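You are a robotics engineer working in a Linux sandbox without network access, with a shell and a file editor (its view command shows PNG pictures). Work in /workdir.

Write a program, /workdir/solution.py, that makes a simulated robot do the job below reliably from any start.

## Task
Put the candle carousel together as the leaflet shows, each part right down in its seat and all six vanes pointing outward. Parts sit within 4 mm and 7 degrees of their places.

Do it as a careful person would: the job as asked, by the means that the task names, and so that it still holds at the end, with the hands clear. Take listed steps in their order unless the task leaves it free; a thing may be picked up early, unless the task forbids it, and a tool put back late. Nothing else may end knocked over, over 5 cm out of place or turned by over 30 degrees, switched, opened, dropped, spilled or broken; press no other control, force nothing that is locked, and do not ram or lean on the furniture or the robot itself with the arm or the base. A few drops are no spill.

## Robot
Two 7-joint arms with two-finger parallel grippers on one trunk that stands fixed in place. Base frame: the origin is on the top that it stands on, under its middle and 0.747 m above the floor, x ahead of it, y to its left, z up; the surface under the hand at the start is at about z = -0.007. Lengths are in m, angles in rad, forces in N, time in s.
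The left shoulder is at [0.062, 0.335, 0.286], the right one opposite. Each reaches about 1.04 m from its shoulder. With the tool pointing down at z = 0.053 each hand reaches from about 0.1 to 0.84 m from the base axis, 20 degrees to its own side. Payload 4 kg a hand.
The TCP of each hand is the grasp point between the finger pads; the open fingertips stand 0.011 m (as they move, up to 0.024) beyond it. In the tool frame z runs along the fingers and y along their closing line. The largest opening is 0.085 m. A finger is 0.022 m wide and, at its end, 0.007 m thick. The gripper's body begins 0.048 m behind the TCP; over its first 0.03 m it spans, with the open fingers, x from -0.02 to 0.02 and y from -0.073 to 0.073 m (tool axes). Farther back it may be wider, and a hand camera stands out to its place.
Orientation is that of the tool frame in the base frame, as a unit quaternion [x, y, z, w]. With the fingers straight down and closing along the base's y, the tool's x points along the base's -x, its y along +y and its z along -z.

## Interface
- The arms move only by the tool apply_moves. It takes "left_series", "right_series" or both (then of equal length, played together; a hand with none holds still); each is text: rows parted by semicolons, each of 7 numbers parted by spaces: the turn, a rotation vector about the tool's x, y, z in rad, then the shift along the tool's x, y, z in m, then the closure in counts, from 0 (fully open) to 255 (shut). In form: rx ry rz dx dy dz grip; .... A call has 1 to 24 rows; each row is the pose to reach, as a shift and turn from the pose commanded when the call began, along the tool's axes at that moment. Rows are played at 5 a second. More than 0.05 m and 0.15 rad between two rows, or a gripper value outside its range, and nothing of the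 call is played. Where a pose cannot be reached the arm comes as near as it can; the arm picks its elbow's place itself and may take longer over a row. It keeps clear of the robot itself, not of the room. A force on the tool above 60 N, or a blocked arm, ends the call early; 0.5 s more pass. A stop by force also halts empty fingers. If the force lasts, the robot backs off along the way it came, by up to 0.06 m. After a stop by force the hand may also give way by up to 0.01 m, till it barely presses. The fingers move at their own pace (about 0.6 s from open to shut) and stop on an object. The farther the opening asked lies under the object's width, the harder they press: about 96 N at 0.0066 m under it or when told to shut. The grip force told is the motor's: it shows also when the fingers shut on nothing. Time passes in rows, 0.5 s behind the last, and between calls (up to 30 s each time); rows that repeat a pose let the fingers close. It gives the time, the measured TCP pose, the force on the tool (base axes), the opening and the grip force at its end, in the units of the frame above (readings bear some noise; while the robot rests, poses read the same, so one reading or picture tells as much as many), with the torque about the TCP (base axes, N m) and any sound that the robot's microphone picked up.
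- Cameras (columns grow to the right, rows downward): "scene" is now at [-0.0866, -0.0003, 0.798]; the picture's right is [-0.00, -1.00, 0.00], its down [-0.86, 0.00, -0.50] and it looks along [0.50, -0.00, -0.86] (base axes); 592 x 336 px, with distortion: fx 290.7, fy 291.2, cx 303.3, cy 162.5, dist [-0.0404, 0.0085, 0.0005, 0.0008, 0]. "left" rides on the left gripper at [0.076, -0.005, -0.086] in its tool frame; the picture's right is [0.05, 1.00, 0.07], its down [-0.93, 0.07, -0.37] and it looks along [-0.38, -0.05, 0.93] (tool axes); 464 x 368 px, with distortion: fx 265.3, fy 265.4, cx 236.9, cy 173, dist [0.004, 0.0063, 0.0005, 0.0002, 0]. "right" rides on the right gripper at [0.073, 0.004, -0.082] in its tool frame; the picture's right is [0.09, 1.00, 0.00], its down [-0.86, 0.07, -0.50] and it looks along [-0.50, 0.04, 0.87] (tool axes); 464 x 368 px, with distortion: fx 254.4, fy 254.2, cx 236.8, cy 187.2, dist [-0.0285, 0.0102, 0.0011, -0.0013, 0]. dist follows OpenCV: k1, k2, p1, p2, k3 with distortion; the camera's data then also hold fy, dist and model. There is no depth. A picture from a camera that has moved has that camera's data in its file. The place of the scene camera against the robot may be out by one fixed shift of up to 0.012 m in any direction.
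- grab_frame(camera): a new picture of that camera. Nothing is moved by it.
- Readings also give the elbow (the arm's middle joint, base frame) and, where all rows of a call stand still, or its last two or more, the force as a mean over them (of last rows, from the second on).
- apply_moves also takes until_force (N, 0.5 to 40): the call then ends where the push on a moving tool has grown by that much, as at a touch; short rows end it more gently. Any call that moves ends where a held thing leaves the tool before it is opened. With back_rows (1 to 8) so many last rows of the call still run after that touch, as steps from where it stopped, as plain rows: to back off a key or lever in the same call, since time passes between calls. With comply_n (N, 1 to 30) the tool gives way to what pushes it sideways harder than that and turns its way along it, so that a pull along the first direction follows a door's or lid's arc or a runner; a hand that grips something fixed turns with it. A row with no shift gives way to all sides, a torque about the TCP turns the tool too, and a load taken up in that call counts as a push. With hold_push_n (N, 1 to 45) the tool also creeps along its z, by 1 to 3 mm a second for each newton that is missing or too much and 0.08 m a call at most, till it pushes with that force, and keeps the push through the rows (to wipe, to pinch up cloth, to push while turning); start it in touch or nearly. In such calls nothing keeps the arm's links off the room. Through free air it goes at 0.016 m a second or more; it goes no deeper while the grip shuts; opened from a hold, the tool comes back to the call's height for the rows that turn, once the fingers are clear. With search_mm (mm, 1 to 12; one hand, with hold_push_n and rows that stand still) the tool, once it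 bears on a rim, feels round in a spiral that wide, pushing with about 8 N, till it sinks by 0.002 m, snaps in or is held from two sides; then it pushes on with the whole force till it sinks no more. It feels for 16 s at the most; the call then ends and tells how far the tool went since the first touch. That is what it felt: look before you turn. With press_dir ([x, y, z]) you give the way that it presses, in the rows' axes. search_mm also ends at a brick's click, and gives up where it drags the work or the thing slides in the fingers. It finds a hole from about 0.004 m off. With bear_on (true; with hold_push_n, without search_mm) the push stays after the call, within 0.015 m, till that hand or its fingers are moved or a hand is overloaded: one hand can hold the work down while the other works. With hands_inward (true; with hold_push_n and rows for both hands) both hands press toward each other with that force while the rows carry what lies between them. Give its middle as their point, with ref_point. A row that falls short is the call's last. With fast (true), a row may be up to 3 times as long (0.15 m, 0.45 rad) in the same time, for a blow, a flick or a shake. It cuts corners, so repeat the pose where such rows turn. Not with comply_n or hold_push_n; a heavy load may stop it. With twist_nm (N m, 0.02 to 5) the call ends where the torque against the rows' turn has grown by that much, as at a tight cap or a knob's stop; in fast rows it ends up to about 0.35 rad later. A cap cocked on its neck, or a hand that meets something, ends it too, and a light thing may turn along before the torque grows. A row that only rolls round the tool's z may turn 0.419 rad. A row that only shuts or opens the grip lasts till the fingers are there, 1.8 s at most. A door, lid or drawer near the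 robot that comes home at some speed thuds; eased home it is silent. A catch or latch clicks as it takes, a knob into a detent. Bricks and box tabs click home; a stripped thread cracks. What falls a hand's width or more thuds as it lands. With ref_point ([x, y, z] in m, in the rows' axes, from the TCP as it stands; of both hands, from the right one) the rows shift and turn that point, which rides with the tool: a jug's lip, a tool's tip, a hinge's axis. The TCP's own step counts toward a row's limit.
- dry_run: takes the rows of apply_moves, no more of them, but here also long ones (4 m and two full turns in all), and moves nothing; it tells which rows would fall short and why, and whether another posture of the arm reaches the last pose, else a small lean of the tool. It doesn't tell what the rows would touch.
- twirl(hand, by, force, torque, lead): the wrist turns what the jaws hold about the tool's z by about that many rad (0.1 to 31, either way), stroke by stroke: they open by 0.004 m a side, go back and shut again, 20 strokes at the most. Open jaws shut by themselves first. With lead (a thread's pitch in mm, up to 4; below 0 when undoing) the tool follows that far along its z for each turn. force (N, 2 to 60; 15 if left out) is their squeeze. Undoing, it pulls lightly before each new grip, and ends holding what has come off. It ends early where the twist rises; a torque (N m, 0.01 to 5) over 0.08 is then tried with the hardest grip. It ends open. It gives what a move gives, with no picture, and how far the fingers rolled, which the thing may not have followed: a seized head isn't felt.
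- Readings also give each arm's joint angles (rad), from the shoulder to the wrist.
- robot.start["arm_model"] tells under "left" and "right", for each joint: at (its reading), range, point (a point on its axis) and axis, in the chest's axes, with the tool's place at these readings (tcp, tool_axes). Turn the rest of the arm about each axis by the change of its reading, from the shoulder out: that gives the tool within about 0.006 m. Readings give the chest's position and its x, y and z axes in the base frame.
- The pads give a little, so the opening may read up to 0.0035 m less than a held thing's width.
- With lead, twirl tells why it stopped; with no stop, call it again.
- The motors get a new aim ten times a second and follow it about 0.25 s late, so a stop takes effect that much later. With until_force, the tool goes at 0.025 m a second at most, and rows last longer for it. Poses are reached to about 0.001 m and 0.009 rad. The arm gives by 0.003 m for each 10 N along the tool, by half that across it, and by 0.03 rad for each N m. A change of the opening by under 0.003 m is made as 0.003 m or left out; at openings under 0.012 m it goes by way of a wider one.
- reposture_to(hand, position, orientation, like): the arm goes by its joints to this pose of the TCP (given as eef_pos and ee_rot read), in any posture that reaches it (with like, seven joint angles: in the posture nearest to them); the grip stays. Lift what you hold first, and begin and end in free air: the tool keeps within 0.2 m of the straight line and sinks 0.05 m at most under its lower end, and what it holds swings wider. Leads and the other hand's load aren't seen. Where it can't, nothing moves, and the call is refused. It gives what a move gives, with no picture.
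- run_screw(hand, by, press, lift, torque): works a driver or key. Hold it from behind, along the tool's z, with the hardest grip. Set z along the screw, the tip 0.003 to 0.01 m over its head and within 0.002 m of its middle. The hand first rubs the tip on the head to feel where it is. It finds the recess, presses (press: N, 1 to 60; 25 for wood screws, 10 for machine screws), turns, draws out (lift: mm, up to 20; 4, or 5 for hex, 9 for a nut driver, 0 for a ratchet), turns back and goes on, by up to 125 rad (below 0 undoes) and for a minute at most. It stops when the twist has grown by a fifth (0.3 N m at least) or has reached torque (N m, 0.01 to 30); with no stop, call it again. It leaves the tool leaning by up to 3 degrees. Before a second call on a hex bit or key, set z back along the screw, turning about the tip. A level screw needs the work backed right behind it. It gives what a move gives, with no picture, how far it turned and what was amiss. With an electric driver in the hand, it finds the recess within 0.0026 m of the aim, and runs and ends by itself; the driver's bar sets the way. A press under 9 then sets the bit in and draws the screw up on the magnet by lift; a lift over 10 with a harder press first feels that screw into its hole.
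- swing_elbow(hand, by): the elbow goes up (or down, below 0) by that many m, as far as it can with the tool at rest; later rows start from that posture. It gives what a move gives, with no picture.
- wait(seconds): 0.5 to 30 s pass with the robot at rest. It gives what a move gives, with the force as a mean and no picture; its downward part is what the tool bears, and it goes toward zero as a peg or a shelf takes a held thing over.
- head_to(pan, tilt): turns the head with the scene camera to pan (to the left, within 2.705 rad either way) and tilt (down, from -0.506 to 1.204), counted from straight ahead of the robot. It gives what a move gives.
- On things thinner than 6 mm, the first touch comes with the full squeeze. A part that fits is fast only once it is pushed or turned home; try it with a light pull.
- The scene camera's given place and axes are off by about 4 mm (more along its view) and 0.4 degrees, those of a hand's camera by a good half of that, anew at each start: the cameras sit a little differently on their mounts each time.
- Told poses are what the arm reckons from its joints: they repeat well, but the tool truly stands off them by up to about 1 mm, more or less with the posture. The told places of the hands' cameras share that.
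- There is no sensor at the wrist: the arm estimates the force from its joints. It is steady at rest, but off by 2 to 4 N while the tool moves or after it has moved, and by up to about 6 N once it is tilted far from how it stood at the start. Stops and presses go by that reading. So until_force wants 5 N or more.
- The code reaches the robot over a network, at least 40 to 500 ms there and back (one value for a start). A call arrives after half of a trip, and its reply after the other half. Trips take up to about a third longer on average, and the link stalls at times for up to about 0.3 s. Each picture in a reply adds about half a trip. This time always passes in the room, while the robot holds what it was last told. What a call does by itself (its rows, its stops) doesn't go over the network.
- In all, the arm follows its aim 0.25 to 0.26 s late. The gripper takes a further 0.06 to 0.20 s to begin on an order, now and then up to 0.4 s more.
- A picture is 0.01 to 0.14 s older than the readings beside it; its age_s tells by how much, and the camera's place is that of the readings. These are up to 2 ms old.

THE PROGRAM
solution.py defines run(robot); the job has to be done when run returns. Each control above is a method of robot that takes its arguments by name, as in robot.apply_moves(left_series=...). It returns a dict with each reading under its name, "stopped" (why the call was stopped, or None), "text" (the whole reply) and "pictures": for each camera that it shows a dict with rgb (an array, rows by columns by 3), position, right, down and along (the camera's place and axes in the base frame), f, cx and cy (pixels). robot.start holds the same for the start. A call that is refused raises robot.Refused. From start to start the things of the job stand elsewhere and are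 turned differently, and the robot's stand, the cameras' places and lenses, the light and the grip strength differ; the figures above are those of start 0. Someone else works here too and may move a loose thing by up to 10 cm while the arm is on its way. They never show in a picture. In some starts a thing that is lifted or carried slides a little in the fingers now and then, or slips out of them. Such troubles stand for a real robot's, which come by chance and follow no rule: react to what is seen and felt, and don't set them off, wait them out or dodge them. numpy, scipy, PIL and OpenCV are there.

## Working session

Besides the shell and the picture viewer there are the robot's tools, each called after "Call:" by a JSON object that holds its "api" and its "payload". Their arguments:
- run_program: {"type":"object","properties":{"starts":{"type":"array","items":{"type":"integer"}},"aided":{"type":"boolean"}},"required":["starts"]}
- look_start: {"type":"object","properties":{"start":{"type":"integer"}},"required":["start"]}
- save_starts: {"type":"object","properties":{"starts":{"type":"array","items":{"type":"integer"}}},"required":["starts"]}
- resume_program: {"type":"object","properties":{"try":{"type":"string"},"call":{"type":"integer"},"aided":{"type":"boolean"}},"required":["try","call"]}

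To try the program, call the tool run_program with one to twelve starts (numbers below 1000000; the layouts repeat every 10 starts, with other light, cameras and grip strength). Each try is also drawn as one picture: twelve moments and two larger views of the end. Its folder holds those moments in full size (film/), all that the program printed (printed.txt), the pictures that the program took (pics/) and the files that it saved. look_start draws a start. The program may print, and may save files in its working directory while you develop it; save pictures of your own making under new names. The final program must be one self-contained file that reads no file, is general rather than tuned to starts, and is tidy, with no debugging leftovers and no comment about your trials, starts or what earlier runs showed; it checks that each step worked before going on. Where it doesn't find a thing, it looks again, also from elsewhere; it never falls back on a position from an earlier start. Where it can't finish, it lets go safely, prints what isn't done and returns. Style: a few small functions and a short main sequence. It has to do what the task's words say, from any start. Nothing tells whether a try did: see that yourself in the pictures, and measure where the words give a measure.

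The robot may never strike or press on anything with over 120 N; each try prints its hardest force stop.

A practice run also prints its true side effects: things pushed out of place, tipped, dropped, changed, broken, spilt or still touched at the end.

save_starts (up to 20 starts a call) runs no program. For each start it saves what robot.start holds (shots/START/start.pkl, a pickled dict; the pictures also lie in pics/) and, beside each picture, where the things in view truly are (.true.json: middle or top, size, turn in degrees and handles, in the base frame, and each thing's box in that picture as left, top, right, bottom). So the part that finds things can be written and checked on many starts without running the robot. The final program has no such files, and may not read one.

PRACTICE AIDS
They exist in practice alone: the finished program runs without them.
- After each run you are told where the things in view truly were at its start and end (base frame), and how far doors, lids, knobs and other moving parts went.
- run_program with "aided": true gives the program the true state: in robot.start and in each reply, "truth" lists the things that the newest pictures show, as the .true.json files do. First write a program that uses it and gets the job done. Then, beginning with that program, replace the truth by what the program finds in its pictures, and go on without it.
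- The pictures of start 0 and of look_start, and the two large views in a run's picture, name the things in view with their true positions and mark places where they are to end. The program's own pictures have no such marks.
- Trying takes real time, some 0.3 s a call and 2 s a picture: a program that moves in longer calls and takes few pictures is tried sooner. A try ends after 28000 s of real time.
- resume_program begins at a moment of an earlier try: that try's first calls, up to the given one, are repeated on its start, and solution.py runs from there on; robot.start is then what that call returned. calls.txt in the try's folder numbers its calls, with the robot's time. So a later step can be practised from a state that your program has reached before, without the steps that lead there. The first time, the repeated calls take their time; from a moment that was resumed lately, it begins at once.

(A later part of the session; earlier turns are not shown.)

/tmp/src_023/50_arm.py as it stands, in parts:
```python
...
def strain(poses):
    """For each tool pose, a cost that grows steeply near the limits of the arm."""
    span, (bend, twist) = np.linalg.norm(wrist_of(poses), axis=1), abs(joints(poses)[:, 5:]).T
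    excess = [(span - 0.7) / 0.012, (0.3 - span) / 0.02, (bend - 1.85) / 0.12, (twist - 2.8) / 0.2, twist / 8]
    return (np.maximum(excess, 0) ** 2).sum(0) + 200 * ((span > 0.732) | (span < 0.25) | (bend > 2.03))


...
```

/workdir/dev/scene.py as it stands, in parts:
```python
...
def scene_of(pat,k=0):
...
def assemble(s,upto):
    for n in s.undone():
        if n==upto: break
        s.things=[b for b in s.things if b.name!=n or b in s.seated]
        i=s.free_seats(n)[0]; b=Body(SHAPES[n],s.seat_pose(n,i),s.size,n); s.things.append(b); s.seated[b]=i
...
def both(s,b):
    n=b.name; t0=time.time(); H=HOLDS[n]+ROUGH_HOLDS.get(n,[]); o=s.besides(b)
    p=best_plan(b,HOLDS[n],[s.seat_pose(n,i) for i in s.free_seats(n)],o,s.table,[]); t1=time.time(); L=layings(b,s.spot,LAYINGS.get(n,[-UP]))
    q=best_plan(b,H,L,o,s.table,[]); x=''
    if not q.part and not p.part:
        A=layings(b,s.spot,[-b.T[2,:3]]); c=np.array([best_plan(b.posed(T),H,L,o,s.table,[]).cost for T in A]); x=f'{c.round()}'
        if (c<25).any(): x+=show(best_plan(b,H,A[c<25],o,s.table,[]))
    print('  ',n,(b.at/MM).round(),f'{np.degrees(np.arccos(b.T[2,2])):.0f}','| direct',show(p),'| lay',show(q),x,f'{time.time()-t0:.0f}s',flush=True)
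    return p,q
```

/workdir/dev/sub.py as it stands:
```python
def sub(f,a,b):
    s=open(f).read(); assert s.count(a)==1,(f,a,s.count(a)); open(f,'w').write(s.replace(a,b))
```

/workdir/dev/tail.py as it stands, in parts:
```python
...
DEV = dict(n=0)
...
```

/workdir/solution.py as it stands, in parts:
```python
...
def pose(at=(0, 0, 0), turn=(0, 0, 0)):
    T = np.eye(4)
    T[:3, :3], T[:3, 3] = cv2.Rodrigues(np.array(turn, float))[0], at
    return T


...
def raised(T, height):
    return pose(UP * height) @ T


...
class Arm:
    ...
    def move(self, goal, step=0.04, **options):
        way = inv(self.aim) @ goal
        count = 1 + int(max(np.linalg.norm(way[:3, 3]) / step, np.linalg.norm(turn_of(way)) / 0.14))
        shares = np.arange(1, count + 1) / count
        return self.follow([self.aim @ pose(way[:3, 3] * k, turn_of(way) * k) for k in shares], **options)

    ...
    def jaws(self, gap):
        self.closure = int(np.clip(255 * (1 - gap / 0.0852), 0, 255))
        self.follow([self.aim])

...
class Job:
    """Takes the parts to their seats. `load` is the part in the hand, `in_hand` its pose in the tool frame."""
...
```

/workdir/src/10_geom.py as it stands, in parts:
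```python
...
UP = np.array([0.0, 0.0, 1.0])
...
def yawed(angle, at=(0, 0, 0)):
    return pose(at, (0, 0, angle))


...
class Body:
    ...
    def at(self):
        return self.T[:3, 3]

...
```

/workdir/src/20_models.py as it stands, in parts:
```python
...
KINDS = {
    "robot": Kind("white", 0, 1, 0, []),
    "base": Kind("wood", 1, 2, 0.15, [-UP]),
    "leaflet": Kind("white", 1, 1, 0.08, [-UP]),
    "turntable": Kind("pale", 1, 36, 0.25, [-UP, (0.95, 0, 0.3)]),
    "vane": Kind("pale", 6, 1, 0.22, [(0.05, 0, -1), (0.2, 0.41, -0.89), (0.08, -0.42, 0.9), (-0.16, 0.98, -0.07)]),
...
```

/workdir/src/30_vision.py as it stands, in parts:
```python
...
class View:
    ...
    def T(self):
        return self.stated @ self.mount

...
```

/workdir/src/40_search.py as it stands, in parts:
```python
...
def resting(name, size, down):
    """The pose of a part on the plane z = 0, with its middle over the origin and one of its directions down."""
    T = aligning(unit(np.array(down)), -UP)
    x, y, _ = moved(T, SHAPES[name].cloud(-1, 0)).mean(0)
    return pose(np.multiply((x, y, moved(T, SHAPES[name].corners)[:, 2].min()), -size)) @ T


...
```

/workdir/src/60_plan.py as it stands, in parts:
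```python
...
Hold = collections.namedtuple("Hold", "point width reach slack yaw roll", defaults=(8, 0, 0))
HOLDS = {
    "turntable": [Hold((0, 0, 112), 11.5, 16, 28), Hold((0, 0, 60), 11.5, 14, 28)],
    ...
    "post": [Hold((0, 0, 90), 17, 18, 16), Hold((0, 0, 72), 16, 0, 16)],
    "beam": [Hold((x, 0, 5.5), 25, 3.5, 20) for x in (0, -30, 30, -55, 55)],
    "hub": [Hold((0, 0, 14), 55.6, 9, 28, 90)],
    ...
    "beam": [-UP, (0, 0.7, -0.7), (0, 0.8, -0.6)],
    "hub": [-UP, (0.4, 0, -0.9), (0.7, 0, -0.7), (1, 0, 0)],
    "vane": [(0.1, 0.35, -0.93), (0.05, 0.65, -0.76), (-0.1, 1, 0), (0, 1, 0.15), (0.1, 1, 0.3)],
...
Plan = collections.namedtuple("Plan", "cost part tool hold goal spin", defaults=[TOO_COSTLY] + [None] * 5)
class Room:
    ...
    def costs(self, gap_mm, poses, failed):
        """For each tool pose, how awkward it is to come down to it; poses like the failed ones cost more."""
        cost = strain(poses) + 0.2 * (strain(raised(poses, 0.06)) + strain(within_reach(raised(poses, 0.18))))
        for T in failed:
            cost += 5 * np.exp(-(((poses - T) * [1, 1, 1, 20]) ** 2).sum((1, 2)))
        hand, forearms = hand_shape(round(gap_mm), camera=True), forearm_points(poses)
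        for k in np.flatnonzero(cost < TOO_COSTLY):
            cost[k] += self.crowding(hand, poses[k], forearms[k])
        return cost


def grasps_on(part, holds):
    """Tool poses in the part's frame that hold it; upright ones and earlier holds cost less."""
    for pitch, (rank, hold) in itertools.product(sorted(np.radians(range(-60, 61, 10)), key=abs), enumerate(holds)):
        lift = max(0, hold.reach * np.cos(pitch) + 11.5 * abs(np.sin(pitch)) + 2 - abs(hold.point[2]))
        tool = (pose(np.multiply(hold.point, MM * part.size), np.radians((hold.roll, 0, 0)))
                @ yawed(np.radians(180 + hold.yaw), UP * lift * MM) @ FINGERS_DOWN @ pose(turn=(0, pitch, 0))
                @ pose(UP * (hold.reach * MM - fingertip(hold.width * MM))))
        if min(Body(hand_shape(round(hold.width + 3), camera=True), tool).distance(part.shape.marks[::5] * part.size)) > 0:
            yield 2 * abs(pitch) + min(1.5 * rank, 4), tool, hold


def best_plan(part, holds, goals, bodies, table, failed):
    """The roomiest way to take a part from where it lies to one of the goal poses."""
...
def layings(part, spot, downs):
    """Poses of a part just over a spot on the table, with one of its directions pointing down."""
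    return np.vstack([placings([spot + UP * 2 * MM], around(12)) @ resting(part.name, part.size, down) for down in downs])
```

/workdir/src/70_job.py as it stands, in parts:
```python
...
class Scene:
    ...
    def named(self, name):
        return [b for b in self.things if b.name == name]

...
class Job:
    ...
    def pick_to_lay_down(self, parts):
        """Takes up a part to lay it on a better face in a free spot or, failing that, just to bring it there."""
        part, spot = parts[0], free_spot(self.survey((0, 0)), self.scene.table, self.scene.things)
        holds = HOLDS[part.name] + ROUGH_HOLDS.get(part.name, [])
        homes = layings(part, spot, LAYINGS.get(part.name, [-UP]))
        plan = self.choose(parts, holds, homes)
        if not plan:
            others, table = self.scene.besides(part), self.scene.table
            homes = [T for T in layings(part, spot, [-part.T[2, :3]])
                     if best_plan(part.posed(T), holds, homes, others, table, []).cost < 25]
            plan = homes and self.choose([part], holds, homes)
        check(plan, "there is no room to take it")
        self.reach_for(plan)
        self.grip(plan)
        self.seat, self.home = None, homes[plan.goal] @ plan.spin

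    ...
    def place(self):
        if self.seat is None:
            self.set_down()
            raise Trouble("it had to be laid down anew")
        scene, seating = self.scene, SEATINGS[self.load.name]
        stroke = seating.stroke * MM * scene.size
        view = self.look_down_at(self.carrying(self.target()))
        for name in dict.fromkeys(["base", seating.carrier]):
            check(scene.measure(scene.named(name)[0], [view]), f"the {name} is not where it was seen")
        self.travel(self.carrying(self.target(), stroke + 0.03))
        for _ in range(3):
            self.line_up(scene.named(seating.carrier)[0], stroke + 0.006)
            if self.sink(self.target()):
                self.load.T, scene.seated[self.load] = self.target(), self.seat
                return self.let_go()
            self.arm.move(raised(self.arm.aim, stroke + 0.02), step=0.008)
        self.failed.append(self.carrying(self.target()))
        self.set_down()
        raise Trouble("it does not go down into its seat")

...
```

```bash
cd /workdir && cat > /tmp/e.py <<'E'
exec(open('dev/sub.py').read())
f='src/60_plan.py'
sub(f,'''        cost = strain(poses) + 0.2 *''','''        tilt = np.arccos(-poses[:, 2, 2].clip(-1, 1))
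        cost = tilt + 2 * np.clip(tilt - 0.8, 0, 0.5)
        cost += strain(poses) + 0.2 *''')
sub(f,'yield 2 * abs(pitch) + min(1.5 * rank, 4), tool, hold','yield min(1.5 * rank, 4), tool, hold')
sub(f,'upright ones and earlier holds cost less','earlier holds cost less')
sub(f,'(0.7, 0, -0.7), (1, 0, 0)],','(0.7, 0, -0.7)],')
f='src/70_job.py'
sub(f,'''            homes = [T for T in layings(part, spot, [-part.T[2, :3]])
''','''            homes = [T for T in layings(part, spot, [(1, 0, 0) if part.name == "hub" else -part.T[2, :3]])
''')
sub(f,'''in a free spot or, failing that, just to bring it there.''','''in a free spot or, failing that, where that can be done next.''')
sub('dev/scene.py','A=layings(b,s.spot,[-b.T[2,:3]])','A=layings(b,s.spot,[(1,0,0) if n=="hub" else -b.T[2,:3]])')
E
python /tmp/e.py; export OMP_NUM_THREADS=1 OPENBLAS_NUM_THREADS=1
cat > /tmp/b.py <<'E'
exec(open('dev/scene.py').read())
rng=np.random.default_rng(0)
for lay in eval(sys.argv[1]):
  for name,downs in (('hub',[(1,0,0),(1,0,0),UP]),('fir',KINDS['fir'].downs[1:]*2),('snowman',KINDS['snowman'].downs[1:]*2),('turntable',KINDS['turntable'].downs[1:]*2),('candle',[(1,0,0)]*2),('post',[(1,0,0)]*2)):
    s=scene_of(f'017_start10{lay}'); b=s.named(name)[0]; at=b.at.copy(); assemble(s,name)
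    for d in downs:
        b.T=yawed(rng.uniform(0,6.3),at*[1,1,0]+UP*s.table)@resting(name,s.size,d); p,q=both(s,b)
E
python /tmp/b.py 0,3 > /tmp/b.txt & python /tmp/b.py 5,8 > /tmp/c.txt; wait; cat /tmp/b.txt /tmp/c.txt | sed -E 's/ +/ /g; s/x0 //g; s/goal[0-9]+//g' | cut -c1-170
```

```text
 hub [ 493. -320. 20.] 90 | direct none | lay 3.6 yaw0 roll0 pitch60 tilt30  1s
 hub [ 487. -340. 20.] 90 | direct none | lay none [14. 5. 3. 3. 3. 4. 4. 4. 4. 4. 7. 40.]13.1 yaw0 roll180 pitch60 tilt30  7s
 hub [ 486. -329. 17.] 180 | direct none | lay none [14. 5. 3. 3. 3. 4. 4. 4. 4. 4. 7. 40.]14.1 yaw0 roll180 pitch-19 tilt40  7s
 fir [148. 241. 8.] 100 | direct 2.6 yaw0 roll0 pitch60 tilt40  | lay 2.4 yaw0 roll0 pitch60 tilt40  2s
 fir [158. 259. 8.] 100 | direct 2.5 yaw0 roll0 pitch50 tilt50  | lay 6.5 yaw0 roll0 pitch40 tilt60  2s
 snowman [320. 77. 6.] 93 | direct none | lay none [40. 4. 2. 3. 40. 5. 40. 9. 3. 3. 40. 40.]none 12s
 snowman [354. 80. 6.] 93 | direct 6.9 yaw0 roll0 pitch50 tilt43  | lay 6.8 yaw0 roll0 pitch60 tilt33  2s
 turntable [214. -46. 40.] 108 | direct 5.3 yaw0 roll0 pitch42 tilt61  | lay 5.3 yaw0 roll0 pitch42 tilt61  1s
 turntable [226. -59. 40.] 108 | direct none | lay none [40. 6. 4. 4. 4. 4. 40. 9. 8. 8. 40. 40.]none 6s
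 candle [287. 177. -1.] 90 | direct none | lay none [40. 4. 3. 3. 3. 4. 40. 40. 4. 5. 40. 40.]none 8s
 candle [302. 193. -1.] 90 | direct 9.4 yaw0 roll0 pitch60 tilt30  | lay none 1s
 post [365. 67. 2.] 90 | direct 3.7 yaw0 roll0 pitch60 tilt30  | lay 3.6 yaw0 roll0 pitch60 tilt30  1s
 post [384. 108. 2.] 90 | direct 3.4 yaw0 roll0 pitch40 tilt50  | lay 3.3 yaw0 roll0 pitch50 tilt40  2s
 hub [ 573. -163. 26.] 90 | direct none | lay none [40. 6. 4. 3. 4. 5. 5. 7. 8. 4. 10. 40.]13.2 yaw0 roll180 pitch60 tilt30  7s
 hub [ 587. -148. 26.] 90 | direct none | lay 3.5 yaw0 roll0 pitch60 tilt30  1s
 hub [ 586. -160. 23.] 180 | direct none | lay none [40. 6. 4. 3. 4. 5. 5. 7. 8. 4. 10. 40.]14.5 yaw0 roll180 pitch60 tilt60  8s
 fir [225. 207. 14.] 100 | direct none | lay none [40. 40. 10. 40. 40. 40. 19. 40. 17. 12. 40. 40.]none 9s
 fir [255. 199. 14.] 100 | direct 9.9 yaw0 roll0 pitch60 tilt40  | lay 15.7 yaw0 roll0 pitch60 tilt40  2s
 snowman [150. 25. 12.] 93 | direct 12.5 yaw0 roll0 pitch60 tilt33  | lay 17.4 yaw0 roll0 pitch60 tilt33  1s
 snowman [163. 36. 12.] 93 | direct none | lay none [40. 40. 4. 40. 40. 15. 11. 40. 11. 8. 16. 40.]none 12s
 turntable [ 80. -106. 48.] 108 | direct 4.2 yaw0 roll0 pitch49 tilt58  | lay 4.8 yaw0 roll0 pitch39 tilt68  1s
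 turntable [ 84. -115. 48.] 108 | direct 4.9 yaw0 roll0 pitch36 tilt69  | lay 6.3 yaw0 roll0 pitch36 tilt69  1s
 candle [274. 160. 5.] 90 | direct none | lay none [40. 40. 4. 6. 6. 4. 10. 15. 11. 6. 10. 40.]none 8s
 candle [278. 158. 5.] 90 | direct none | lay none [40. 40. 4. 6. 6. 4. 10. 15. 11. 6. 10. 40.]none 9s
 post [456. 142. 8.] 90 | direct 3.3 yaw0 roll0 pitch50 tilt40  | lay 3.3 yaw0 roll0 pitch50 tilt40  1s
 post [457. 68. 8.] 90 | direct 3.3 yaw0 roll0 pitch50 tilt40  | lay 3.2 yaw0 roll0 pitch50 tilt40  1s
 hub [ 606. -106. 20.] 90 | direct none | lay 3.3 yaw0 roll0 pitch40 tilt50  1s
 hub [ 599. -128. 20.] 90 | direct none | lay 3.3 yaw0 roll0 pitch50 tilt40  1s
 hub [ 598. -116. 17.] 180 | direct none | lay none [40. 5. 3. 3. 4. 4. 4. 6. 6. 4. 12. 40.]13.8 yaw0 roll180 pitch19 tilt40  8s
 fir [39. 75. 8.] 100 | direct none | lay none [40. 40. 2. 4. 40. 40. 40. 40. 40. 40. 40. 40.]none 8s
 fir [50. 94. 8.] 100 | direct none | lay none [40. 40. 2. 4. 40. 40. 40. 40. 40. 40. 40. 40.]none 8s
 snowman [109. 88. 6.] 93 | direct none | lay none [40. 7. 2. 2. 40. 3. 40. 40. 40. 9. 40. 40.]none 10s
 snowman [145. 91. 6.] 93 | direct none | lay none [40. 7. 2. 2. 40. 3. 40. 40. 40. 9. 40. 40.]none 10s
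 turntable [139. -46. 42.] 108 | direct 14.5 yaw0 roll0 pitch34 tilt68  | lay 14.5 yaw0 roll0 pitch34 tilt68  1s
 turntable [153. -59. 42.] 108 | direct none | lay none [40. 10. 4. 4. 4. 4. 9. 40. 40. 40. 40. 40.]none 5s
 candle [224. 168. -1.] 90 | direct 3.5 yaw0 roll0 pitch50 tilt40  | lay 3.3 yaw0 roll0 pitch50 tilt40  2s
 candle [241. 185. -1.] 90 | direct none | lay none [40. 8. 4. 3. 3. 4. 10. 40. 40. 10. 40. 40.]none 9s
 post [151. 71. 2.] 90 | direct none | lay none [40. 10. 3. 3. 3. 3. 5. 10. 10. 7. 40. 40.]none 8s
 post [171. 114. 2.] 90 | direct 9.3 yaw0 roll0 pitch59 tilt31  | lay 9.4 yaw0 roll0 pitch59 tilt31  1s
 hub [609. -78. 18.] 90 | direct none | lay none [ 4. 3. 4. 4. 5. 6. 9. 40. 4. 4. 3. 4.]13.2 yaw0 roll180 pitch60 tilt30  6s
 hub [622. -63. 18.] 90 | direct none | lay 3.3 yaw0 roll0 pitch40 tilt50  1s
 hub [621. -75. 15.] 180 | direct none | lay none [ 4. 3. 4. 4. 5. 6. 9. 40. 4. 4. 3. 4.]14.1 yaw0 roll180 pitch60 tilt60  7s
 fir [ 95. 270. 6.] 100 | direct 5.3 yaw0 roll0 pitch50 tilt50  | lay none 2s
 fir [125. 261. 6.] 100 | direct none | lay none [40. 3. 3. 40. 40. 6. 40. 40. 40. 40. 8. 40.]none 11s
 snowman [245. 92. 4.] 93 | direct none | lay none [40. 2. 2. 4. 10. 4. 40. 14. 40. 40. 6. 40.]none 12s
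 snowman [258. 103. 4.] 93 | direct none | lay none [40. 2. 2. 4. 10. 4. 40. 14. 40. 40. 6. 40.]none 12s
 turntable [168. -70. 39.] 108 | direct 4.5 yaw0 roll0 pitch60 tilt48  | lay 4.9 yaw0 roll0 pitch60 tilt48  1s
 turntable [172. -79. 39.] 108 | direct 4.7 yaw0 roll0 pitch49 tilt56  | lay 5.0 yaw0 roll0 pitch49 tilt56  1s
 candle [255. 201. -4.] 90 | direct none | lay none [ 4. 3. 3. 40. 4. 4. 40. 40. 11. 40. 4. 4.]none 9s
 candle [259. 198. -4.] 90 | direct none | lay none [ 4. 3. 3. 40. 4. 4. 40. 40. 11. 40. 4. 4.]none 9s
 post [228. 94. -0.] 90 | direct none | lay none [ 4. 3. 3. 4. 5. 4. 40. 8. 7. 5. 4. 3.]none 9s
 post [229. 20. -0.] 90 | direct 9.8 yaw0 roll0 pitch60 tilt30  | lay 9.8 yaw0 roll0 pitch60 tilt30  1s
```

```bash
cd /workdir && cat > /tmp/e.py <<'E'
exec(open('dev/sub.py').read())
f='src/60_plan.py'
s=open(f).read(); i=s.index('HOLDS = {'); j=s.index('    "beam": [Hold((x, 0, 5.5), 25')
open(f,'w').write(s[:i]+'''

def sideways(z, width, reach, slack):
    return [Hold((0, 0, z), width, reach, slack, yaw, 90) for yaw in (90, -90)]


HOLDS = {
    "turntable": [Hold((0, 0, 112), 11.5, 16, 28), Hold((0, 0, 60), 11.5, 14, 28), *sideways(75, 11.5, 4, 28)],
    "fir": [Hold((0, 0, 12), 26.5, 6), Hold((0, 0, 12), 26.5, 3.5), *sideways(17, 26.5, 8, 8)],
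    "snowman": [Hold((0, 0, 12), 24.6, 6), Hold((0, 0, 12), 24.6, 3.5), *sideways(17, 24.6, 8, 8)],
    "candle": [Hold((0, 0, 42), 12.8, 16, 16), *sideways(44, 12.8, 4, 16)],
    "post": [Hold((0, 0, 90), 17, 18, 16), *sideways(72, 16, 6, 16)],
'''+s[j:])
sub(f,'''        lift = max(0, hold.reach * np.cos(pitch) + 11.5 * abs(np.sin(pitch)) + 2 - abs(hold.point[2]))
''','''        floor = hold.width / 2 if hold.roll % 180 else abs(hold.point[2])
        lift = max(0, hold.reach * np.cos(pitch) + 11.5 * abs(np.sin(pitch)) + 2 - floor)
''')
sub('dev/scene.py',"q=best_plan(b,H,L,o,s.table,[]); x=''","q=best_plan(b,H,L,o,s.table,[]) if not p.part else Plan(); x=''")
sub('dev/scene.py',"x=f'{c.round()}'","x=f'via({(c<25).sum()}) '")
E
python /tmp/e.py; export OMP_NUM_THREADS=1 OPENBLAS_NUM_THREADS=1
python /tmp/b.py 0,3 > /tmp/b.txt & python /tmp/b.py 5,8 > /tmp/c.txt; wait; cat /tmp/b.txt /tmp/c.txt | grep -v hub | sed -E 's/ +/ /g; s/x0 //g; s/goal[0-9]+//g; s/pitch-?[0-9]+//g' | cut -c1-170
```

```text
 fir [148. 241. 8.] 100 | direct 2.6 yaw0 roll0  tilt40  | lay none 1s
 fir [158. 259. 8.] 100 | direct 2.5 yaw0 roll0  tilt50  | lay none 1s
 snowman [320. 77. 6.] 93 | direct none | lay none via(7) 12.5 yaw90 roll90  tilt17  32s
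 snowman [354. 80. 6.] 93 | direct 6.9 yaw0 roll0  tilt43  | lay none 1s
 turntable [214. -46. 40.] 108 | direct 5.3 yaw0 roll0  tilt61  | lay none 1s
 turntable [226. -59. 40.] 108 | direct 13.6 yaw90 roll90  tilt68  | lay none 1s
 candle [287. 177. -1.] 90 | direct none | lay none via(12) 10.6 yaw90 roll90  tilt20  24s
 candle [302. 193. -1.] 90 | direct 9.4 yaw90 roll90  tilt30  | lay none 1s
 post [365. 67. 2.] 90 | direct 3.7 yaw90 roll90  tilt30  | lay none 1s
 post [384. 108. 2.] 90 | direct 3.4 yaw90 roll90  tilt40  | lay none 1s
 fir [225. 207. 14.] 100 | direct none | lay none via(4) 13.0 yaw90 roll90  tilt10  24s
 fir [255. 199. 14.] 100 | direct 9.9 yaw0 roll0  tilt40  | lay none 1s
 snowman [150. 25. 12.] 93 | direct 12.5 yaw0 roll0  tilt33  | lay none 1s
 snowman [163. 36. 12.] 93 | direct none | lay none via(6) 14.0 yaw90 roll90  tilt12  31s
 turntable [ 80. -106. 48.] 108 | direct 4.2 yaw0 roll0  tilt58  | lay none 1s
 turntable [ 84. -115. 48.] 108 | direct 4.9 yaw0 roll0  tilt69  | lay none 1s
 candle [274. 160. 5.] 90 | direct none | lay none via(11) 11.1 yaw90 roll90  tilt10  25s
 candle [278. 158. 5.] 90 | direct none | lay none via(11) 11.1 yaw90 roll90  tilt10  25s
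 post [456. 142. 8.] 90 | direct 3.3 yaw90 roll90  tilt41  | lay none 1s
 post [457. 68. 8.] 90 | direct 3.3 yaw90 roll90  tilt41  | lay none 1s
 fir [39. 75. 8.] 100 | direct none | lay none via(2) none 26s
 fir [50. 94. 8.] 100 | direct none | lay none via(2) 25.4 yaw90 roll90  tilt20  24s
 snowman [109. 88. 6.] 93 | direct none | lay none via(5) 19.0 yaw90 roll90  tilt13  29s
 snowman [145. 91. 6.] 93 | direct none | lay none via(5) 15.4 yaw90 roll90  tilt7  31s
 turntable [139. -46. 42.] 108 | direct 8.5 yaw-90 roll90  tilt43  | lay none 1s
 turntable [153. -59. 42.] 108 | direct 12.7 yaw90 roll90  tilt70  | lay none 1s
 candle [224. 168. -1.] 90 | direct 3.7 yaw90 roll90  tilt40  | lay none 1s
 candle [241. 185. -1.] 90 | direct none | lay none via(8) 9.5 yaw90 roll90  tilt0  23s
 post [151. 71. 2.] 90 | direct 5.4 yaw90 roll90  tilt22  | lay none 1s
 post [171. 114. 2.] 90 | direct 5.4 yaw90 roll90  tilt22  | lay none 1s
 fir [ 95. 270. 6.] 100 | direct 5.3 yaw0 roll0  tilt50  | lay none 1s
 fir [125. 261. 6.] 100 | direct none | lay none via(4) 22.8 yaw-90 roll90  tilt40  33s
 snowman [245. 92. 4.] 93 | direct none | lay none via(7) none 32s
 snowman [258. 103. 4.] 93 | direct none | lay none via(7) 12.2 yaw90 roll90  tilt7  41s
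 turntable [168. -70. 39.] 108 | direct 4.5 yaw0 roll0  tilt48  | lay none 1s
 turntable [172. -79. 39.] 108 | direct 4.7 yaw0 roll0  tilt56  | lay none 1s
 candle [255. 201. -4.] 90 | direct none | lay none via(12) 10.3 yaw90 roll90  tilt10  32s
 candle [259. 198. -4.] 90 | direct none | lay none via(12) 10.0 yaw90 roll90  tilt10  34s
 post [228. 94. -0.] 90 | direct 12.8 yaw90 roll90  tilt22  | lay none 1s
 post [229. 20. -0.] 90 | direct 6.9 yaw-90 roll90  tilt14  | lay none 1s
```

```bash
cd /workdir && cat > dev/drop.py <<'E'

_grip = Job.grip
def grip(self, plan):
    _grip(self, plan)
    if "drops" not in DEV:
        rng = np.random.default_rng(int(self.arm.reply["clock"] * 10))
        DEV["rng"] = rng; DEV["drops"] = [["turntable", "fir", "snowman", "candle", "post"][rng.integers(5)], "beam", "hub", "vane"]
        print("DROPS", DEV["drops"])
    if plan.part.name in DEV["drops"]:
        DEV["drops"].remove(plan.part.name); arm = self.arm; rng = DEV["rng"]
        arm.move(raised(arm.aim, 0.03 + 0.1 * (plan.part.name in ("beam", "hub", "vane"))))
        keep = arm.aim
        arm.move(arm.aim @ pose(turn=(rng.uniform(-.6, .6) if plan.part.name in ("beam", "vane") else 0, rng.choice([-1, 1]) * rng.uniform(.4, .8) * (plan.part.name != "beam"), 0)))
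        arm.jaws(0.085); arm.jaws(0); arm.move(keep)
        print("INJECTED", plan.part.name)
Job.grip = grip
E
cat > build.py <<'E'
import glob,sys
s="\n\n".join(open(f).read() for f in sorted(glob.glob('src/*.py')))
if sys.argv[1:]==['final']: s="".join(l for l in s.splitlines(True) if not l.rstrip().endswith('# dev'))
else: s+=open('dev/tail.py').read()+"".join(open(f'dev/{n}.py').read() for n in sys.argv[1:])
open('solution.py','w').write(s); compile(s,'solution.py','exec'); print(s.count('\n'),'lines')
E
python build.py drop; cat dev/brief.py
```

```text
1348 lines
import sys,glob,re
for d in sorted(glob.glob(f'runs/{sys.argv[1]}*/')):
    print('\n#',d,end=' ')
    for l in open(d+'printed.txt'):
        l=l.rstrip()
        if 'SLIDE' in l: print(' S'+re.sub(r' +',',',l[l.rindex('[')+1:-1].strip()),end=''); continue
        if l.startswith('calibrated'): print(' size',l.split(']')[1].split()[0],end=''); continue
        if not l.strip() or ' mv ' in l or l.startswith(('found','  gap','  SEARCH')) or re.match(r'  p\d',l): continue
        if l.startswith('=='): w=l.split(); print(f' |{w[1][:4]}@{float(w[2]):.0f}',end='')
        elif l.startswith('  PUSH'): w=l.split('[')[1].strip(']').split(); print(' '+w[2],end='')
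        elif l.startswith('  plan'):
            c=sum(map(float,l.split('[')[1].strip(']').split()))
            if c>3: print(f' cost{c:.0f}',end='')
        else: print(' <'+l.strip()[:100]+'>',end='')
    print()
```

Call:
{"api": "run_program", "payload": {"starts": [130,131,133,135,137,139], "aided": true}}

```text
start 130: the program ran to its end; ended at 1074 s after 434 calls; force stops 0; side effects: none; picture: runs/025_start130/film.png
truly, at the start (base frame, m): carousel base middle [0.391, -0.154, 0.013], turned 137.0 degrees; turntable middle [0.209, -0.06, 0.066], turned 142.0 degrees; toy fir middle [0.165, 0.245, 0.021], turned 160.0 degrees; toy snowman middle [0.337, 0.068, 0.02], turned -177.0 degrees; turned post middle [0.417, 0.069, 0.055], turned 99.0 degrees; turned post middle [0.374, 0.015, 0.055], turned 115.0 degrees; cross beam middle [0.555, -0.102, -0.002], turned 142.0 degrees; small candle middle [0.259, 0.102, 0.025], turned 96.0 degrees; small candle middle [0.361, 0.183, 0.025], turned 116.0 degrees; small candle middle [0.375, 0.125, 0.025], turned 95.0 degrees; small candle middle [0.316, 0.167, 0.025], turned 140.0 degrees; vane hub middle [0.484, -0.326, 0.005], turned -156.0 degrees; vane middle [0.698, -0.294, 0.013], turned -46.0 degrees; vane middle [0.661, -0.33, 0.013], turned -46.0 degrees; vane middle [0.623, -0.366, 0.013], turned -46.0 degrees; vane middle [0.586, -0.401, 0.013], turned -46.0 degrees
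truly, at the end (base frame, m): carousel base middle [0.392, -0.154, 0.013], turned 137.0 degrees; turntable middle [0.392, -0.153, 0.085], turned 107.0 degrees; toy fir middle [0.102, 0.227, 0.003], turned 94.0 degrees; toy snowman middle [0.337, 0.068, 0.02], turned -177.0 degrees; turned post middle [0.417, 0.069, 0.055], turned 99.0 degrees; turned post middle [0.374, 0.015, 0.055], turned 115.0 degrees; cross beam middle [0.555, -0.102, -0.002], turned 142.0 degrees; small candle middle [0.259, 0.102, 0.025], turned 96.0 degrees; small candle middle [0.361, 0.183, 0.025], turned 116.0 degrees; small candle middle [0.375, 0.125, 0.025], turned 95.0 degrees; small candle middle [0.316, 0.167, 0.025], turned 140.0 degrees; vane middle [0.698, -0.294, 0.013], turned -46.0 degrees

start 131: the program ran to its end; ended at 1137 s after 502 calls; force stops 0; side effects: cc beam on the floor; picture: runs/025_start131/film.png
truly, at the start (base frame, m): carousel base middle [0.416, -0.053, 0.018], turned 146.0 degrees; turntable middle [0.205, 0.044, 0.073], turned 164.0 degrees; toy fir middle [0.159, 0.152, 0.027], turned -58.0 degrees; toy snowman middle [0.124, -0.099, 0.026], turned 76.0 degrees; turned post middle [0.332, 0.106, 0.062], turned 157.0 degrees; turned post middle [0.41, 0.163, 0.062], turned 121.0 degrees; cross beam middle [0.538, 0.043, 0.003], turned 143.0 degrees; small candle middle [0.363, 0.151, 0.031], turned 129.0 degrees; small candle middle [0.262, 0.178, 0.031], turned 129.0 degrees; small candle middle [0.327, 0.244, 0.031], turned 141.0 degrees; small candle middle [0.304, 0.159, 0.031], turned 167.0 degrees; vane hub middle [0.528, -0.196, 0.01], turned -47.0 degrees; vane middle [0.768, -0.17, 0.019], turned -46.0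 degrees; vane middle [0.729, -0.208, 0.019], turned -46.0 degrees; vane middle [0.69, -0.245, 0.019], turned -46.0 degrees; vane middle [0.651, -0.282, 0.019], turned -46.0 degrees
truly, at the end (base frame, m): carousel base middle [0.417, -0.053, 0.018], turned 145.0 degrees; turntable middle [0.417, -0.053, 0.094], turned 139.0 degrees; toy fir middle [0.438, -0.029, 0.055], turned -44.0 degrees; toy snowman middle [0.396, -0.077, 0.054], turned -30.0 degrees; turned post middle [0.478, -0.096, 0.079], turned 114.0 degrees; turned post middle [0.355, -0.011, 0.079], turned 81.0 degrees; cross beam middle [0.657, 0.388, -0.737], turned 25.0 degrees; small candle middle [0.422, 0.023, 0.05], turned 76.0 degrees; small candle middle [0.347, -0.086, 0.05], turned -11.0 degrees; small candle middle [0.486, -0.02, 0.05], turned -133.0 degrees; small candle middle [0.41, -0.13, 0.05], turned -23.0 degrees; vane hub middle [0.528, -0.196, 0.01], turned -47.0 degrees; vane middle [0.768, -0.17, 0.019], turned -46.0 degrees; vane middle [0.729, -0.208, 0.019], turned -46.0 degrees; vane middle [0.69, -0.245, 0.019], turned -46.0 degrees; vane middle [0.651, -0.282, 0.019], turned -46.0 degrees

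start 133: the program ran to its end; ended at 2385 s after 1047 calls; force stops 0; side effects: none; picture: runs/025_start133/film.png
truly, at the start (base frame, m): carousel base middle [0.383, -0.082, 0.019], turned -58.0 degrees; turntable middle [0.096, -0.105, 0.076], turned 62.0 degrees; toy fir middle [0.237, 0.193, 0.028], turned 108.0 degrees; toy snowman middle [0.143, 0.045, 0.027], turned -69.0 degrees; turned post middle [0.414, 0.103, 0.064], turned 171.0 degrees; turned post middle [0.228, 0.066, 0.064], turned 142.0 degrees; cross beam middle [0.573, 0.0, 0.004], turned 138.0 degrees; small candle middle [0.258, 0.131, 0.032], turned 165.0 degrees; small candle middle [0.32, 0.142, 0.032], turned 127.0 degrees; small candle middle [0.33, 0.101, 0.032], turned 104.0 degrees; small candle middle [0.279, 0.244, 0.032], turned 125.0 degrees; vane hub middle [0.584, -0.161, 0.011], turned -142.0 degrees; vane middle [0.769, -0.173, 0.02], turned -46.0 degrees; vane middle [0.729, -0.211, 0.02], turned -46.0 degrees; vane middle [0.689, -0.249, 0.02], turned -46.0 degrees; vane middle [0.649, -0.288, 0.02], turned -46.0 degrees
truly, at the end (base frame, m): carousel base middle [0.383, -0.082, 0.019], turned -58.0 degrees; turntable middle [0.383, -0.082, 0.097], turned 1.0 degrees; toy fir middle [0.384, -0.114, 0.057], turned -40.0 degrees; toy snowman middle [0.383, -0.05, 0.056], turned -118.0 degrees; turned post middle [0.424, -0.147, 0.082], turned 123.0 degrees; turned post middle [0.343, -0.017, 0.082], turned -112.0 degrees; cross beam middle [0.383, -0.082, 0.138], turned 122.0 degrees; small candle middle [0.304, -0.085, 0.052], turned -161.0 degrees; small candle middle [0.346, -0.152, 0.052], turned 54.0 degrees; small candle middle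 [0.421, -0.012, 0.052], turned -119.0 degrees; small candle middle [0.462, -0.079, 0.052], turned 93.0 degrees; vane hub middle [0.383, -0.082, 0.169], turned -120.0 degrees; vane middle [0.314, -0.083, 0.18], turned -180.0 degrees; vane middle [0.418, -0.142, 0.181], turned -60.0 degrees; vane middle [0.418, -0.023, 0.182], turned 60.0 degrees; vane middle [0.348, -0.142, 0.18], turned -120.0 degrees

start 135: the program ran to its end; ended at 1986 s after 791 calls; force stops 0; side effects: cc beam on the floor; picture: runs/025_start135/film.png
truly, at the start (base frame, m): carousel base middle [0.34, -0.17, 0.013], turned 118.0 degrees; turntable middle [0.137, -0.064, 0.069], turned -52.0 degrees; toy fir middle [0.059, 0.078, 0.022], turned 149.0 degrees; toy snowman middle [0.129, 0.077, 0.021], turned 95.0 degrees; turned post middle [0.288, 0.035, 0.058], turned 159.0 degrees; turned post middle [0.207, 0.071, 0.058], turned 160.0 degrees; cross beam middle [0.432, -0.01, -0.002], turned -37.0 degrees; small candle middle [0.337, 0.062, 0.026], turned 162.0 degrees; small candle middle [0.263, 0.004, 0.026], turned 104.0 degrees; small candle middle [0.265, 0.066, 0.026], turned 173.0 degrees; small candle middle [0.254, 0.155, 0.026], turned 131.0 degrees; vane hub middle [0.598, -0.117, 0.005], turned -99.0 degrees; vane middle [0.765, -0.227, -0.001], turned -23.0 degrees; vane middle [0.663, -0.244, 0.014], turned -40.0 degrees; vane middle [0.628, -0.286, 0.014], turned -40.0 degrees; vane middle [0.593, -0.329, 0.014], turned -40.0 degrees
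truly, at the end (base frame, m): carousel base middle [0.34, -0.176, 0.013], turned 118.0 degrees; turntable middle [0.34, -0.177, 0.09], turned 56.0 degrees; toy fir middle [0.324, -0.155, 0.031], turned 168.0 degrees; toy snowman middle [0.345, -0.208, 0.049], turned -35.0 degrees; turned post middle [0.304, -0.109, 0.075], turned 162.0 degrees; turned post middle [0.376, -0.244, 0.075], turned 93.0 degrees; cross beam middle [0.994, 0.697, -0.742], turned 17.0 degrees; small candle middle [0.381, -0.11, 0.046], turned 114.0 degrees; small candle middle [0.262, -0.174, 0.046], turned -37.0 degrees; small candle middle [0.299, -0.243, 0.046], turned 56.0 degrees; small candle middle [0.418, -0.179, 0.046], turned 102.0 degrees; vane hub middle [0.598, -0.117, 0.005], turned -99.0 degrees; vane middle [0.765, -0.227, -0.001], turned -23.0 degrees; vane middle [0.663, -0.244, 0.014], turned -40.0 degrees; vane middle [0.628, -0.286, 0.014], turned -40.0 degrees; vane middle [0.593, -0.329, 0.014], turned -40.0 degrees

start 137: the program ran to its end; ended at 1408 s after 709 calls; force stops 0; side effects: none; picture: runs/025_start137/film.png
truly, at the start (base frame, m): carousel base middle [0.38, -0.15, 0.014], turned 166.0 degrees; turntable middle [0.14, -0.052, 0.069], turned 156.0 degrees; toy fir middle [0.337, 0.19, 0.023], turned -82.0 degrees; toy snowman middle [0.079, 0.129, 0.022], turned -108.0 degrees; turned post middle [0.259, -0.019, 0.057], turned 139.0 degrees; turned post middle [0.286, 0.048, 0.057], turned 155.0 degrees; cross beam middle [0.467, -0.012, 0.0], turned 140.0 degrees; small candle middle [0.359, 0.079, 0.027], turned 121.0 degrees; small candle middle [0.251, 0.082, 0.027], turned 107.0 degrees; small candle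 middle [0.149, 0.133, 0.027], turned 110.0 degrees; small candle middle [0.211, 0.159, 0.027], turned 151.0 degrees; vane hub middle [0.624, -0.107, 0.006], turned 154.0 degrees; vane middle [0.723, -0.257, 0.015], turned -42.0 degrees; vane middle [0.687, -0.296, 0.015], turned -42.0 degrees; vane middle [0.652, -0.335, 0.015], turned -42.0 degrees; vane middle [0.616, -0.374, 0.015], turned -42.0 degrees
truly, at the end (base frame, m): carousel base middle [0.381, -0.15, 0.014], turned 165.0 degrees; turntable middle [0.381, -0.15, 0.088], turned -173.0 degrees; toy fir middle [0.377, -0.12, 0.051], turned -134.0 degrees; turned post middle [0.453, -0.169, 0.074], turned 112.0 degrees; turned post middle [0.31, -0.132, 0.074], turned 136.0 degrees; cross beam middle [0.382, -0.151, 0.128], turned 165.0 degrees; small candle middle [0.434, -0.096, 0.046], turned 47.0 degrees; small candle middle [0.361, -0.077, 0.046], turned 73.0 degrees; small candle middle [0.401, -0.223, 0.046], turned 12.0 degrees; small candle middle [0.328, -0.204, 0.046], turned 74.0 degrees; vane hub middle [0.381, -0.15, 0.158], turned -179.0 degrees; vane middle [0.349, -0.208, 0.17], turned -119.0 degrees; vane middle [0.315, -0.15, 0.169], turned -179.0 degrees; vane middle [0.447, -0.149, 0.168], turned 1.0 degrees; vane middle [0.348, -0.093, 0.169], turned 121.0 degrees; vane middle [0.414, -0.093, 0.168], turned 61.0 degrees

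start 139: the program ran to its end; ended at 1401 s after 702 calls; force stops 0; side effects: none; picture: runs/025_start139/film.png
truly, at the start (base frame, m): carousel base middle [0.429, -0.122, 0.015], turned 156.0 degrees; turntable middle [0.126, -0.087, 0.07], turned 105.0 degrees; toy fir middle [0.392, 0.073, 0.024], turned 45.0 degrees; toy snowman middle [0.427, 0.164, 0.022], turned 35.0 degrees; turned post middle [0.441, 0.1, 0.058], turned 134.0 degrees; turned post middle [0.22, 0.027, 0.058], turned 113.0 degrees; cross beam middle [0.55, 0.02, 0.0], turned 132.0 degrees; small candle middle [0.473, 0.147, 0.028], turned 134.0 degrees; small candle middle [0.29, 0.055, 0.028], turned 130.0 degrees; small candle middle [0.367, 0.213, 0.028], turned 162.0 degrees; small candle middle [0.319, 0.229, 0.028], turned 96.0 degrees; vane hub middle [0.652, -0.087, 0.006], turned -142.0 degrees; vane middle [0.768, -0.213, 0.016], turned -49.0 degrees; vane middle [0.727, -0.248, 0.015], turned -49.0 degrees; vane middle [0.686, -0.283, 0.016], turned -49.0 degrees; vane middle [0.645, -0.318, 0.015], turned -49.0 degrees
truly, at the end (base frame, m): carousel base middle [0.428, -0.121, 0.015], turned 156.0 degrees; turntable middle [0.428, -0.121, 0.09], turned 134.0 degrees; toy fir middle [0.451, -0.098, 0.052], turned -74.0 degrees; toy snowman middle [0.406, -0.143, 0.05], turned 49.0 degrees; turned post middle [0.359, -0.09, 0.076], turned 108.0 degrees; turned post middle [0.497, -0.152, 0.076], turned 57.0 degrees; cross beam middle [0.428, -0.121, 0.131], turned 156.0 degrees; small candle middle [0.491, -0.076, 0.047], turned 151.0 degrees; small candle middle [0.436, -0.197, 0.047], turned 29.0 degrees; small candle middle [0.42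, -0.044, 0.047], turned 143.0 degrees; small candle middle [0.366, -0.166, 0.047], turned -143.0 degrees; vane hub middle [0.428, -0.12, 0.161], turned -54.0 degrees; vane middle [0.389, -0.065, 0.171], turned 126.0 degrees; vane middle [0.4, -0.181, 0.173], turned -114.0 degrees; vane middle [0.495, -0.114, 0.173], turned 6.0 degrees; vane middle [0.361, -0.127, 0.172], turned -174.0 degrees
```

```bash
cd /workdir && python dev/brief.py 025 | sed -E 's/ S[-0-9.,]+/ S/g; s/<REFUSED ([0-9]) [^>]*>/R\1/g; s/: it slipped out of the fingers/ slip/g; s/it had to be laid down anew/laid/g; s/<INJECTED [a-z]*> //g' | cut -c1-1500
```

```text
# runs/025_start130/  |turn@0 size 0.957 <DROPS ['fir', 'beam', 'hub', 'vane']> 1.2 |fir@147 <fir slip> |fir@177 cost16 R3 R2 R1 R0 <fir: the hand does not get there> |fir@233 cost21 R3 R2 R1 R0 <fir: the hand does not get there> |fir@288 cost26 R3 R2 R1 R0 <fir: the hand does not get there> |fir@346 cost31 R3 R2 R1 R0 <fir: the hand does not get there> |fir@400 cost36 R3 R2 R1 R0 <fir: the hand does not get there> |fir@456 cost40 cost40 cost17 R3 R2 R1 R0 <fir: the hand does not get there> |fir@558 cost40 cost40 cost18 R3 R2 R1 R0 <fir: the hand does not get there> |fir@655 cost40 cost40 cost22 R3 R2 R1 R0 <fir: the hand does not get there> |fir@757 cost40 cost40 cost21 R3 R2 R1 R0 <fir: the hand does not get there> |fir@859 cost40 cost40 cost24 R3 R2 R1 R0 <fir: the hand does not get there> |fir@967 cost40 cost40 cost25 R3 R2 R1 R0 <fir: the hand does not get there> <Stopped: the fir could not be seated. Not in place: fir, snowman, candle, candle, candle, candle, po>

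# runs/025_start131/  |turn@0 size 1.0 <DROPS ['candle', 'beam', 'hub', 'vane']> -0.3 |fir@155 -1.3 |snow@205 0.5 |cand@263 <candle slip> |cand@296 cost7 3.7 3.2 3.5 3.4 3.4 3.5 3.4 3.1 3.3 3.2 3.1 3.1 3.2 2.9 |cand@444 -0.4 |cand@490 0.7 |cand@541 0.1 |post@580 0.3 |post@621 -0.2 |beam@659 <beam slip> |beam@683 <beam: none is found> |beam@705 <beam: none is found> |beam@742 <beam: none is found> |beam@781 <beam: none is found> |beam@821 <beam: none is found> |beam@860 <beam: none is found> |beam@902 <beam: none is found> |beam@945 <beam: none is found> |beam@988 <beam: none is found> |beam@1028 <beam: none is found> |beam@1071 <beam: none is found> <Stopped: the beam could not be seated. Not in place: beam, hub, vane, vane, vane, vane, vane, vane.>

# runs/025_start133/  |turn@0 size 1.025 <DROPS ['snowman', 'beam', 'hub', 'vane']> -0.1 |fir@187 8.6 8.5 8.7 8.6 8.7 8.7 8.6 8.6 8.5 8.7 8.6 8.7 8.7 8.5 8.3 8.3 8.4 8.4 8.4 8.4 8.4 <fir: it does not go down into its seat> |fir@352 8.1 8. 8. 8.1 8.1 8.2 7.9 8. 7.9 8.1 8. 8.1 8. 7.8 7.7 7.7 7.8 7.8 7.8 8. 7.7 <fir: it does not go down into its seat> |fir@554 9.4 9.2 9.5 9.3 9.1 9.5 9.5 9.7 9.4 9.5 9.5 9.4 9.6 9.4 9.6 9.5 9.6 9.4 9.4 9.4 9.5 <fir: it does not go down into its seat> |fir@754 cost3 8.5 8.6 8.7 8.6 8.7 8.9 7.1 -1.3 |snow@894 cost6 <snowman: the hand does not reach it> |snow@920 cost6 <snowman slip> |snow@1007 cost40 cost40 cost22 <snowman: laid> |snow@1155 cost6 -2.7 |cand@1264 -0.4 |cand@1315 -0.8 |cand@1361 0.3 |cand@1407 -0.5 |post@1456 0.2 |post@1505 -0.1 |beam@1552 <beam slip> |beam@1585 1. |hub@1679 <hub slip> |hub@1708 0.2 |vane@1791 <vane slip> |vane@1822 cost42 0.8 |vane@1910 cost42 1.1 |vane@1963 cost42 0.9 |vane@2012 cost46 0.8 |vane@2056 cost43 0.9 |vane@2106 cost40 cost23 <vane: laid> |vane@2179 cost40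 cost6 <vane: laid> |vane@2282 cost4 0.9

# runs/025_start135/  |turn@0 size 1.024 <DROPS ['fir', 'beam', 'hub', 'vane']> -0.3 |fir@169 cost5 <fir slip> |fir@198 cost7 <fir: the fir is not where it was seen> |fir@255 cost40 cost40 cost40 <fir: there is no room to take it> |fir@328 cost40 cost40 cost40 <fir: there is no room to take it> |fir@427 cost40 cost40 cost40 <fir: there is no room to take it> |fir@525 cost10 <fir: the fir is not where it was seen> |fir@604 cost12 <fir: the fir is not where it was seen> |fir@658 cost40 cost40 cost40 <fir: there is no room to take it> |fir@726 cost40 cost40 cost40 <fir: there is no room to take it> |fir@820 cost40 cost40 cost40 <fir: there is no room to take it> |fir@921 cost40 cost40 cost40 <fir: there is no room to take it> |fir@1020 cost17 S S S 12.5 11.6 11.8 10.8 10.9 10.3 8.9 8.8 5.6 4.3 0.9 |snow@1188 -1.2 |cand@1247 -0.4 |cand@1292 -1.5 |cand@1334 cost4 -0.5 |cand@1395 cost3 S S S 0.3 |post@1443 -0.5 |post@1485 0.3 |beam@1525 <MISSED beam p211> <beam: a part has been moved> |beam@1535 <beam slip> |beam@1602 <beam: none is found> |beam@1626 <beam: none is found> |beam@1666 <beam: none is found> |beam@1704 <beam: none is found> |beam@1742 <beam: none is found> |beam@1779 <beam: none is found> |beam@1816 <beam: none is found> |beam@1855 <beam: none is found> |beam@1893 <beam: none is found> |beam@1931 <beam: none is found> <Stopped: the beam could not be seated. Not in place: beam, hub, vane, vane, vane, vane, vane, vane.>

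# runs/025_start137/  |turn@0 size 0.984 <DROPS ['snowman', 'beam', 'hub', 'vane']> 0.9 |fir@160 S S 0.2 |snow@209 <snowman slip> |snow@240 R2 -0.6 |cand@346 -0.2 |cand@389 9. 10.2 -1.2 |cand@436 -0.6 |cand@475 -0.2 |post@519 -0.1 |post@559 11.2 11.7 0. |beam@603 <beam slip> |beam@627 1.2 |hub@706 <hub slip> |hub@732 0.6 |vane@806 <vane slip> |vane@833 cost42 1.8 |vane@917 cost42 1.5 |vane@958 cost45 2. |vane@1005 cost44 1.6 |vane@1061 cost43 <vane: the hand does not reach it> |vane@1078 cost44 0.4 |vane@1173 cost40 cost40 cost20 <vane: laid> |vane@1238 cost40 cost18 <vane: laid> |vane@1333 cost3 2.6

# runs/025_start139/  |turn@0 size 1.006 <DROPS ['post', 'beam', 'hub', 'vane']> -0.4 |fir@157 5.5 -2. |snow@214 cost3 0.5 |cand@259 -1.2 |cand@301 -1.5 |cand@339 -0.9 |cand@384 -0.1 |post@429 <post slip> |post@451 cost11 -1. |post@549 -0.4 |beam@590 <beam slip> |beam@614 0.6 |hub@692 <hub slip> |hub@715 <MISSED hub p113> <hub: the hub is not where it was seen> |hub@760 -0.2 |vane@838 <vane slip> |vane@866 cost43 1.4 |vane@951 cost43 0.9 |vane@991 cost43 1.1 |vane@1036 cost46 1.2 |vane@1088 cost22 0.1 |vane@1135 cost22 <vane: the hand does not get there> |vane@1150 cost40 cost8 <vane: the vane is not where it was seen> |vane@1212 cost40 cost12 R1 <vane: laid> |vane@1314 cost3 0.3
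```

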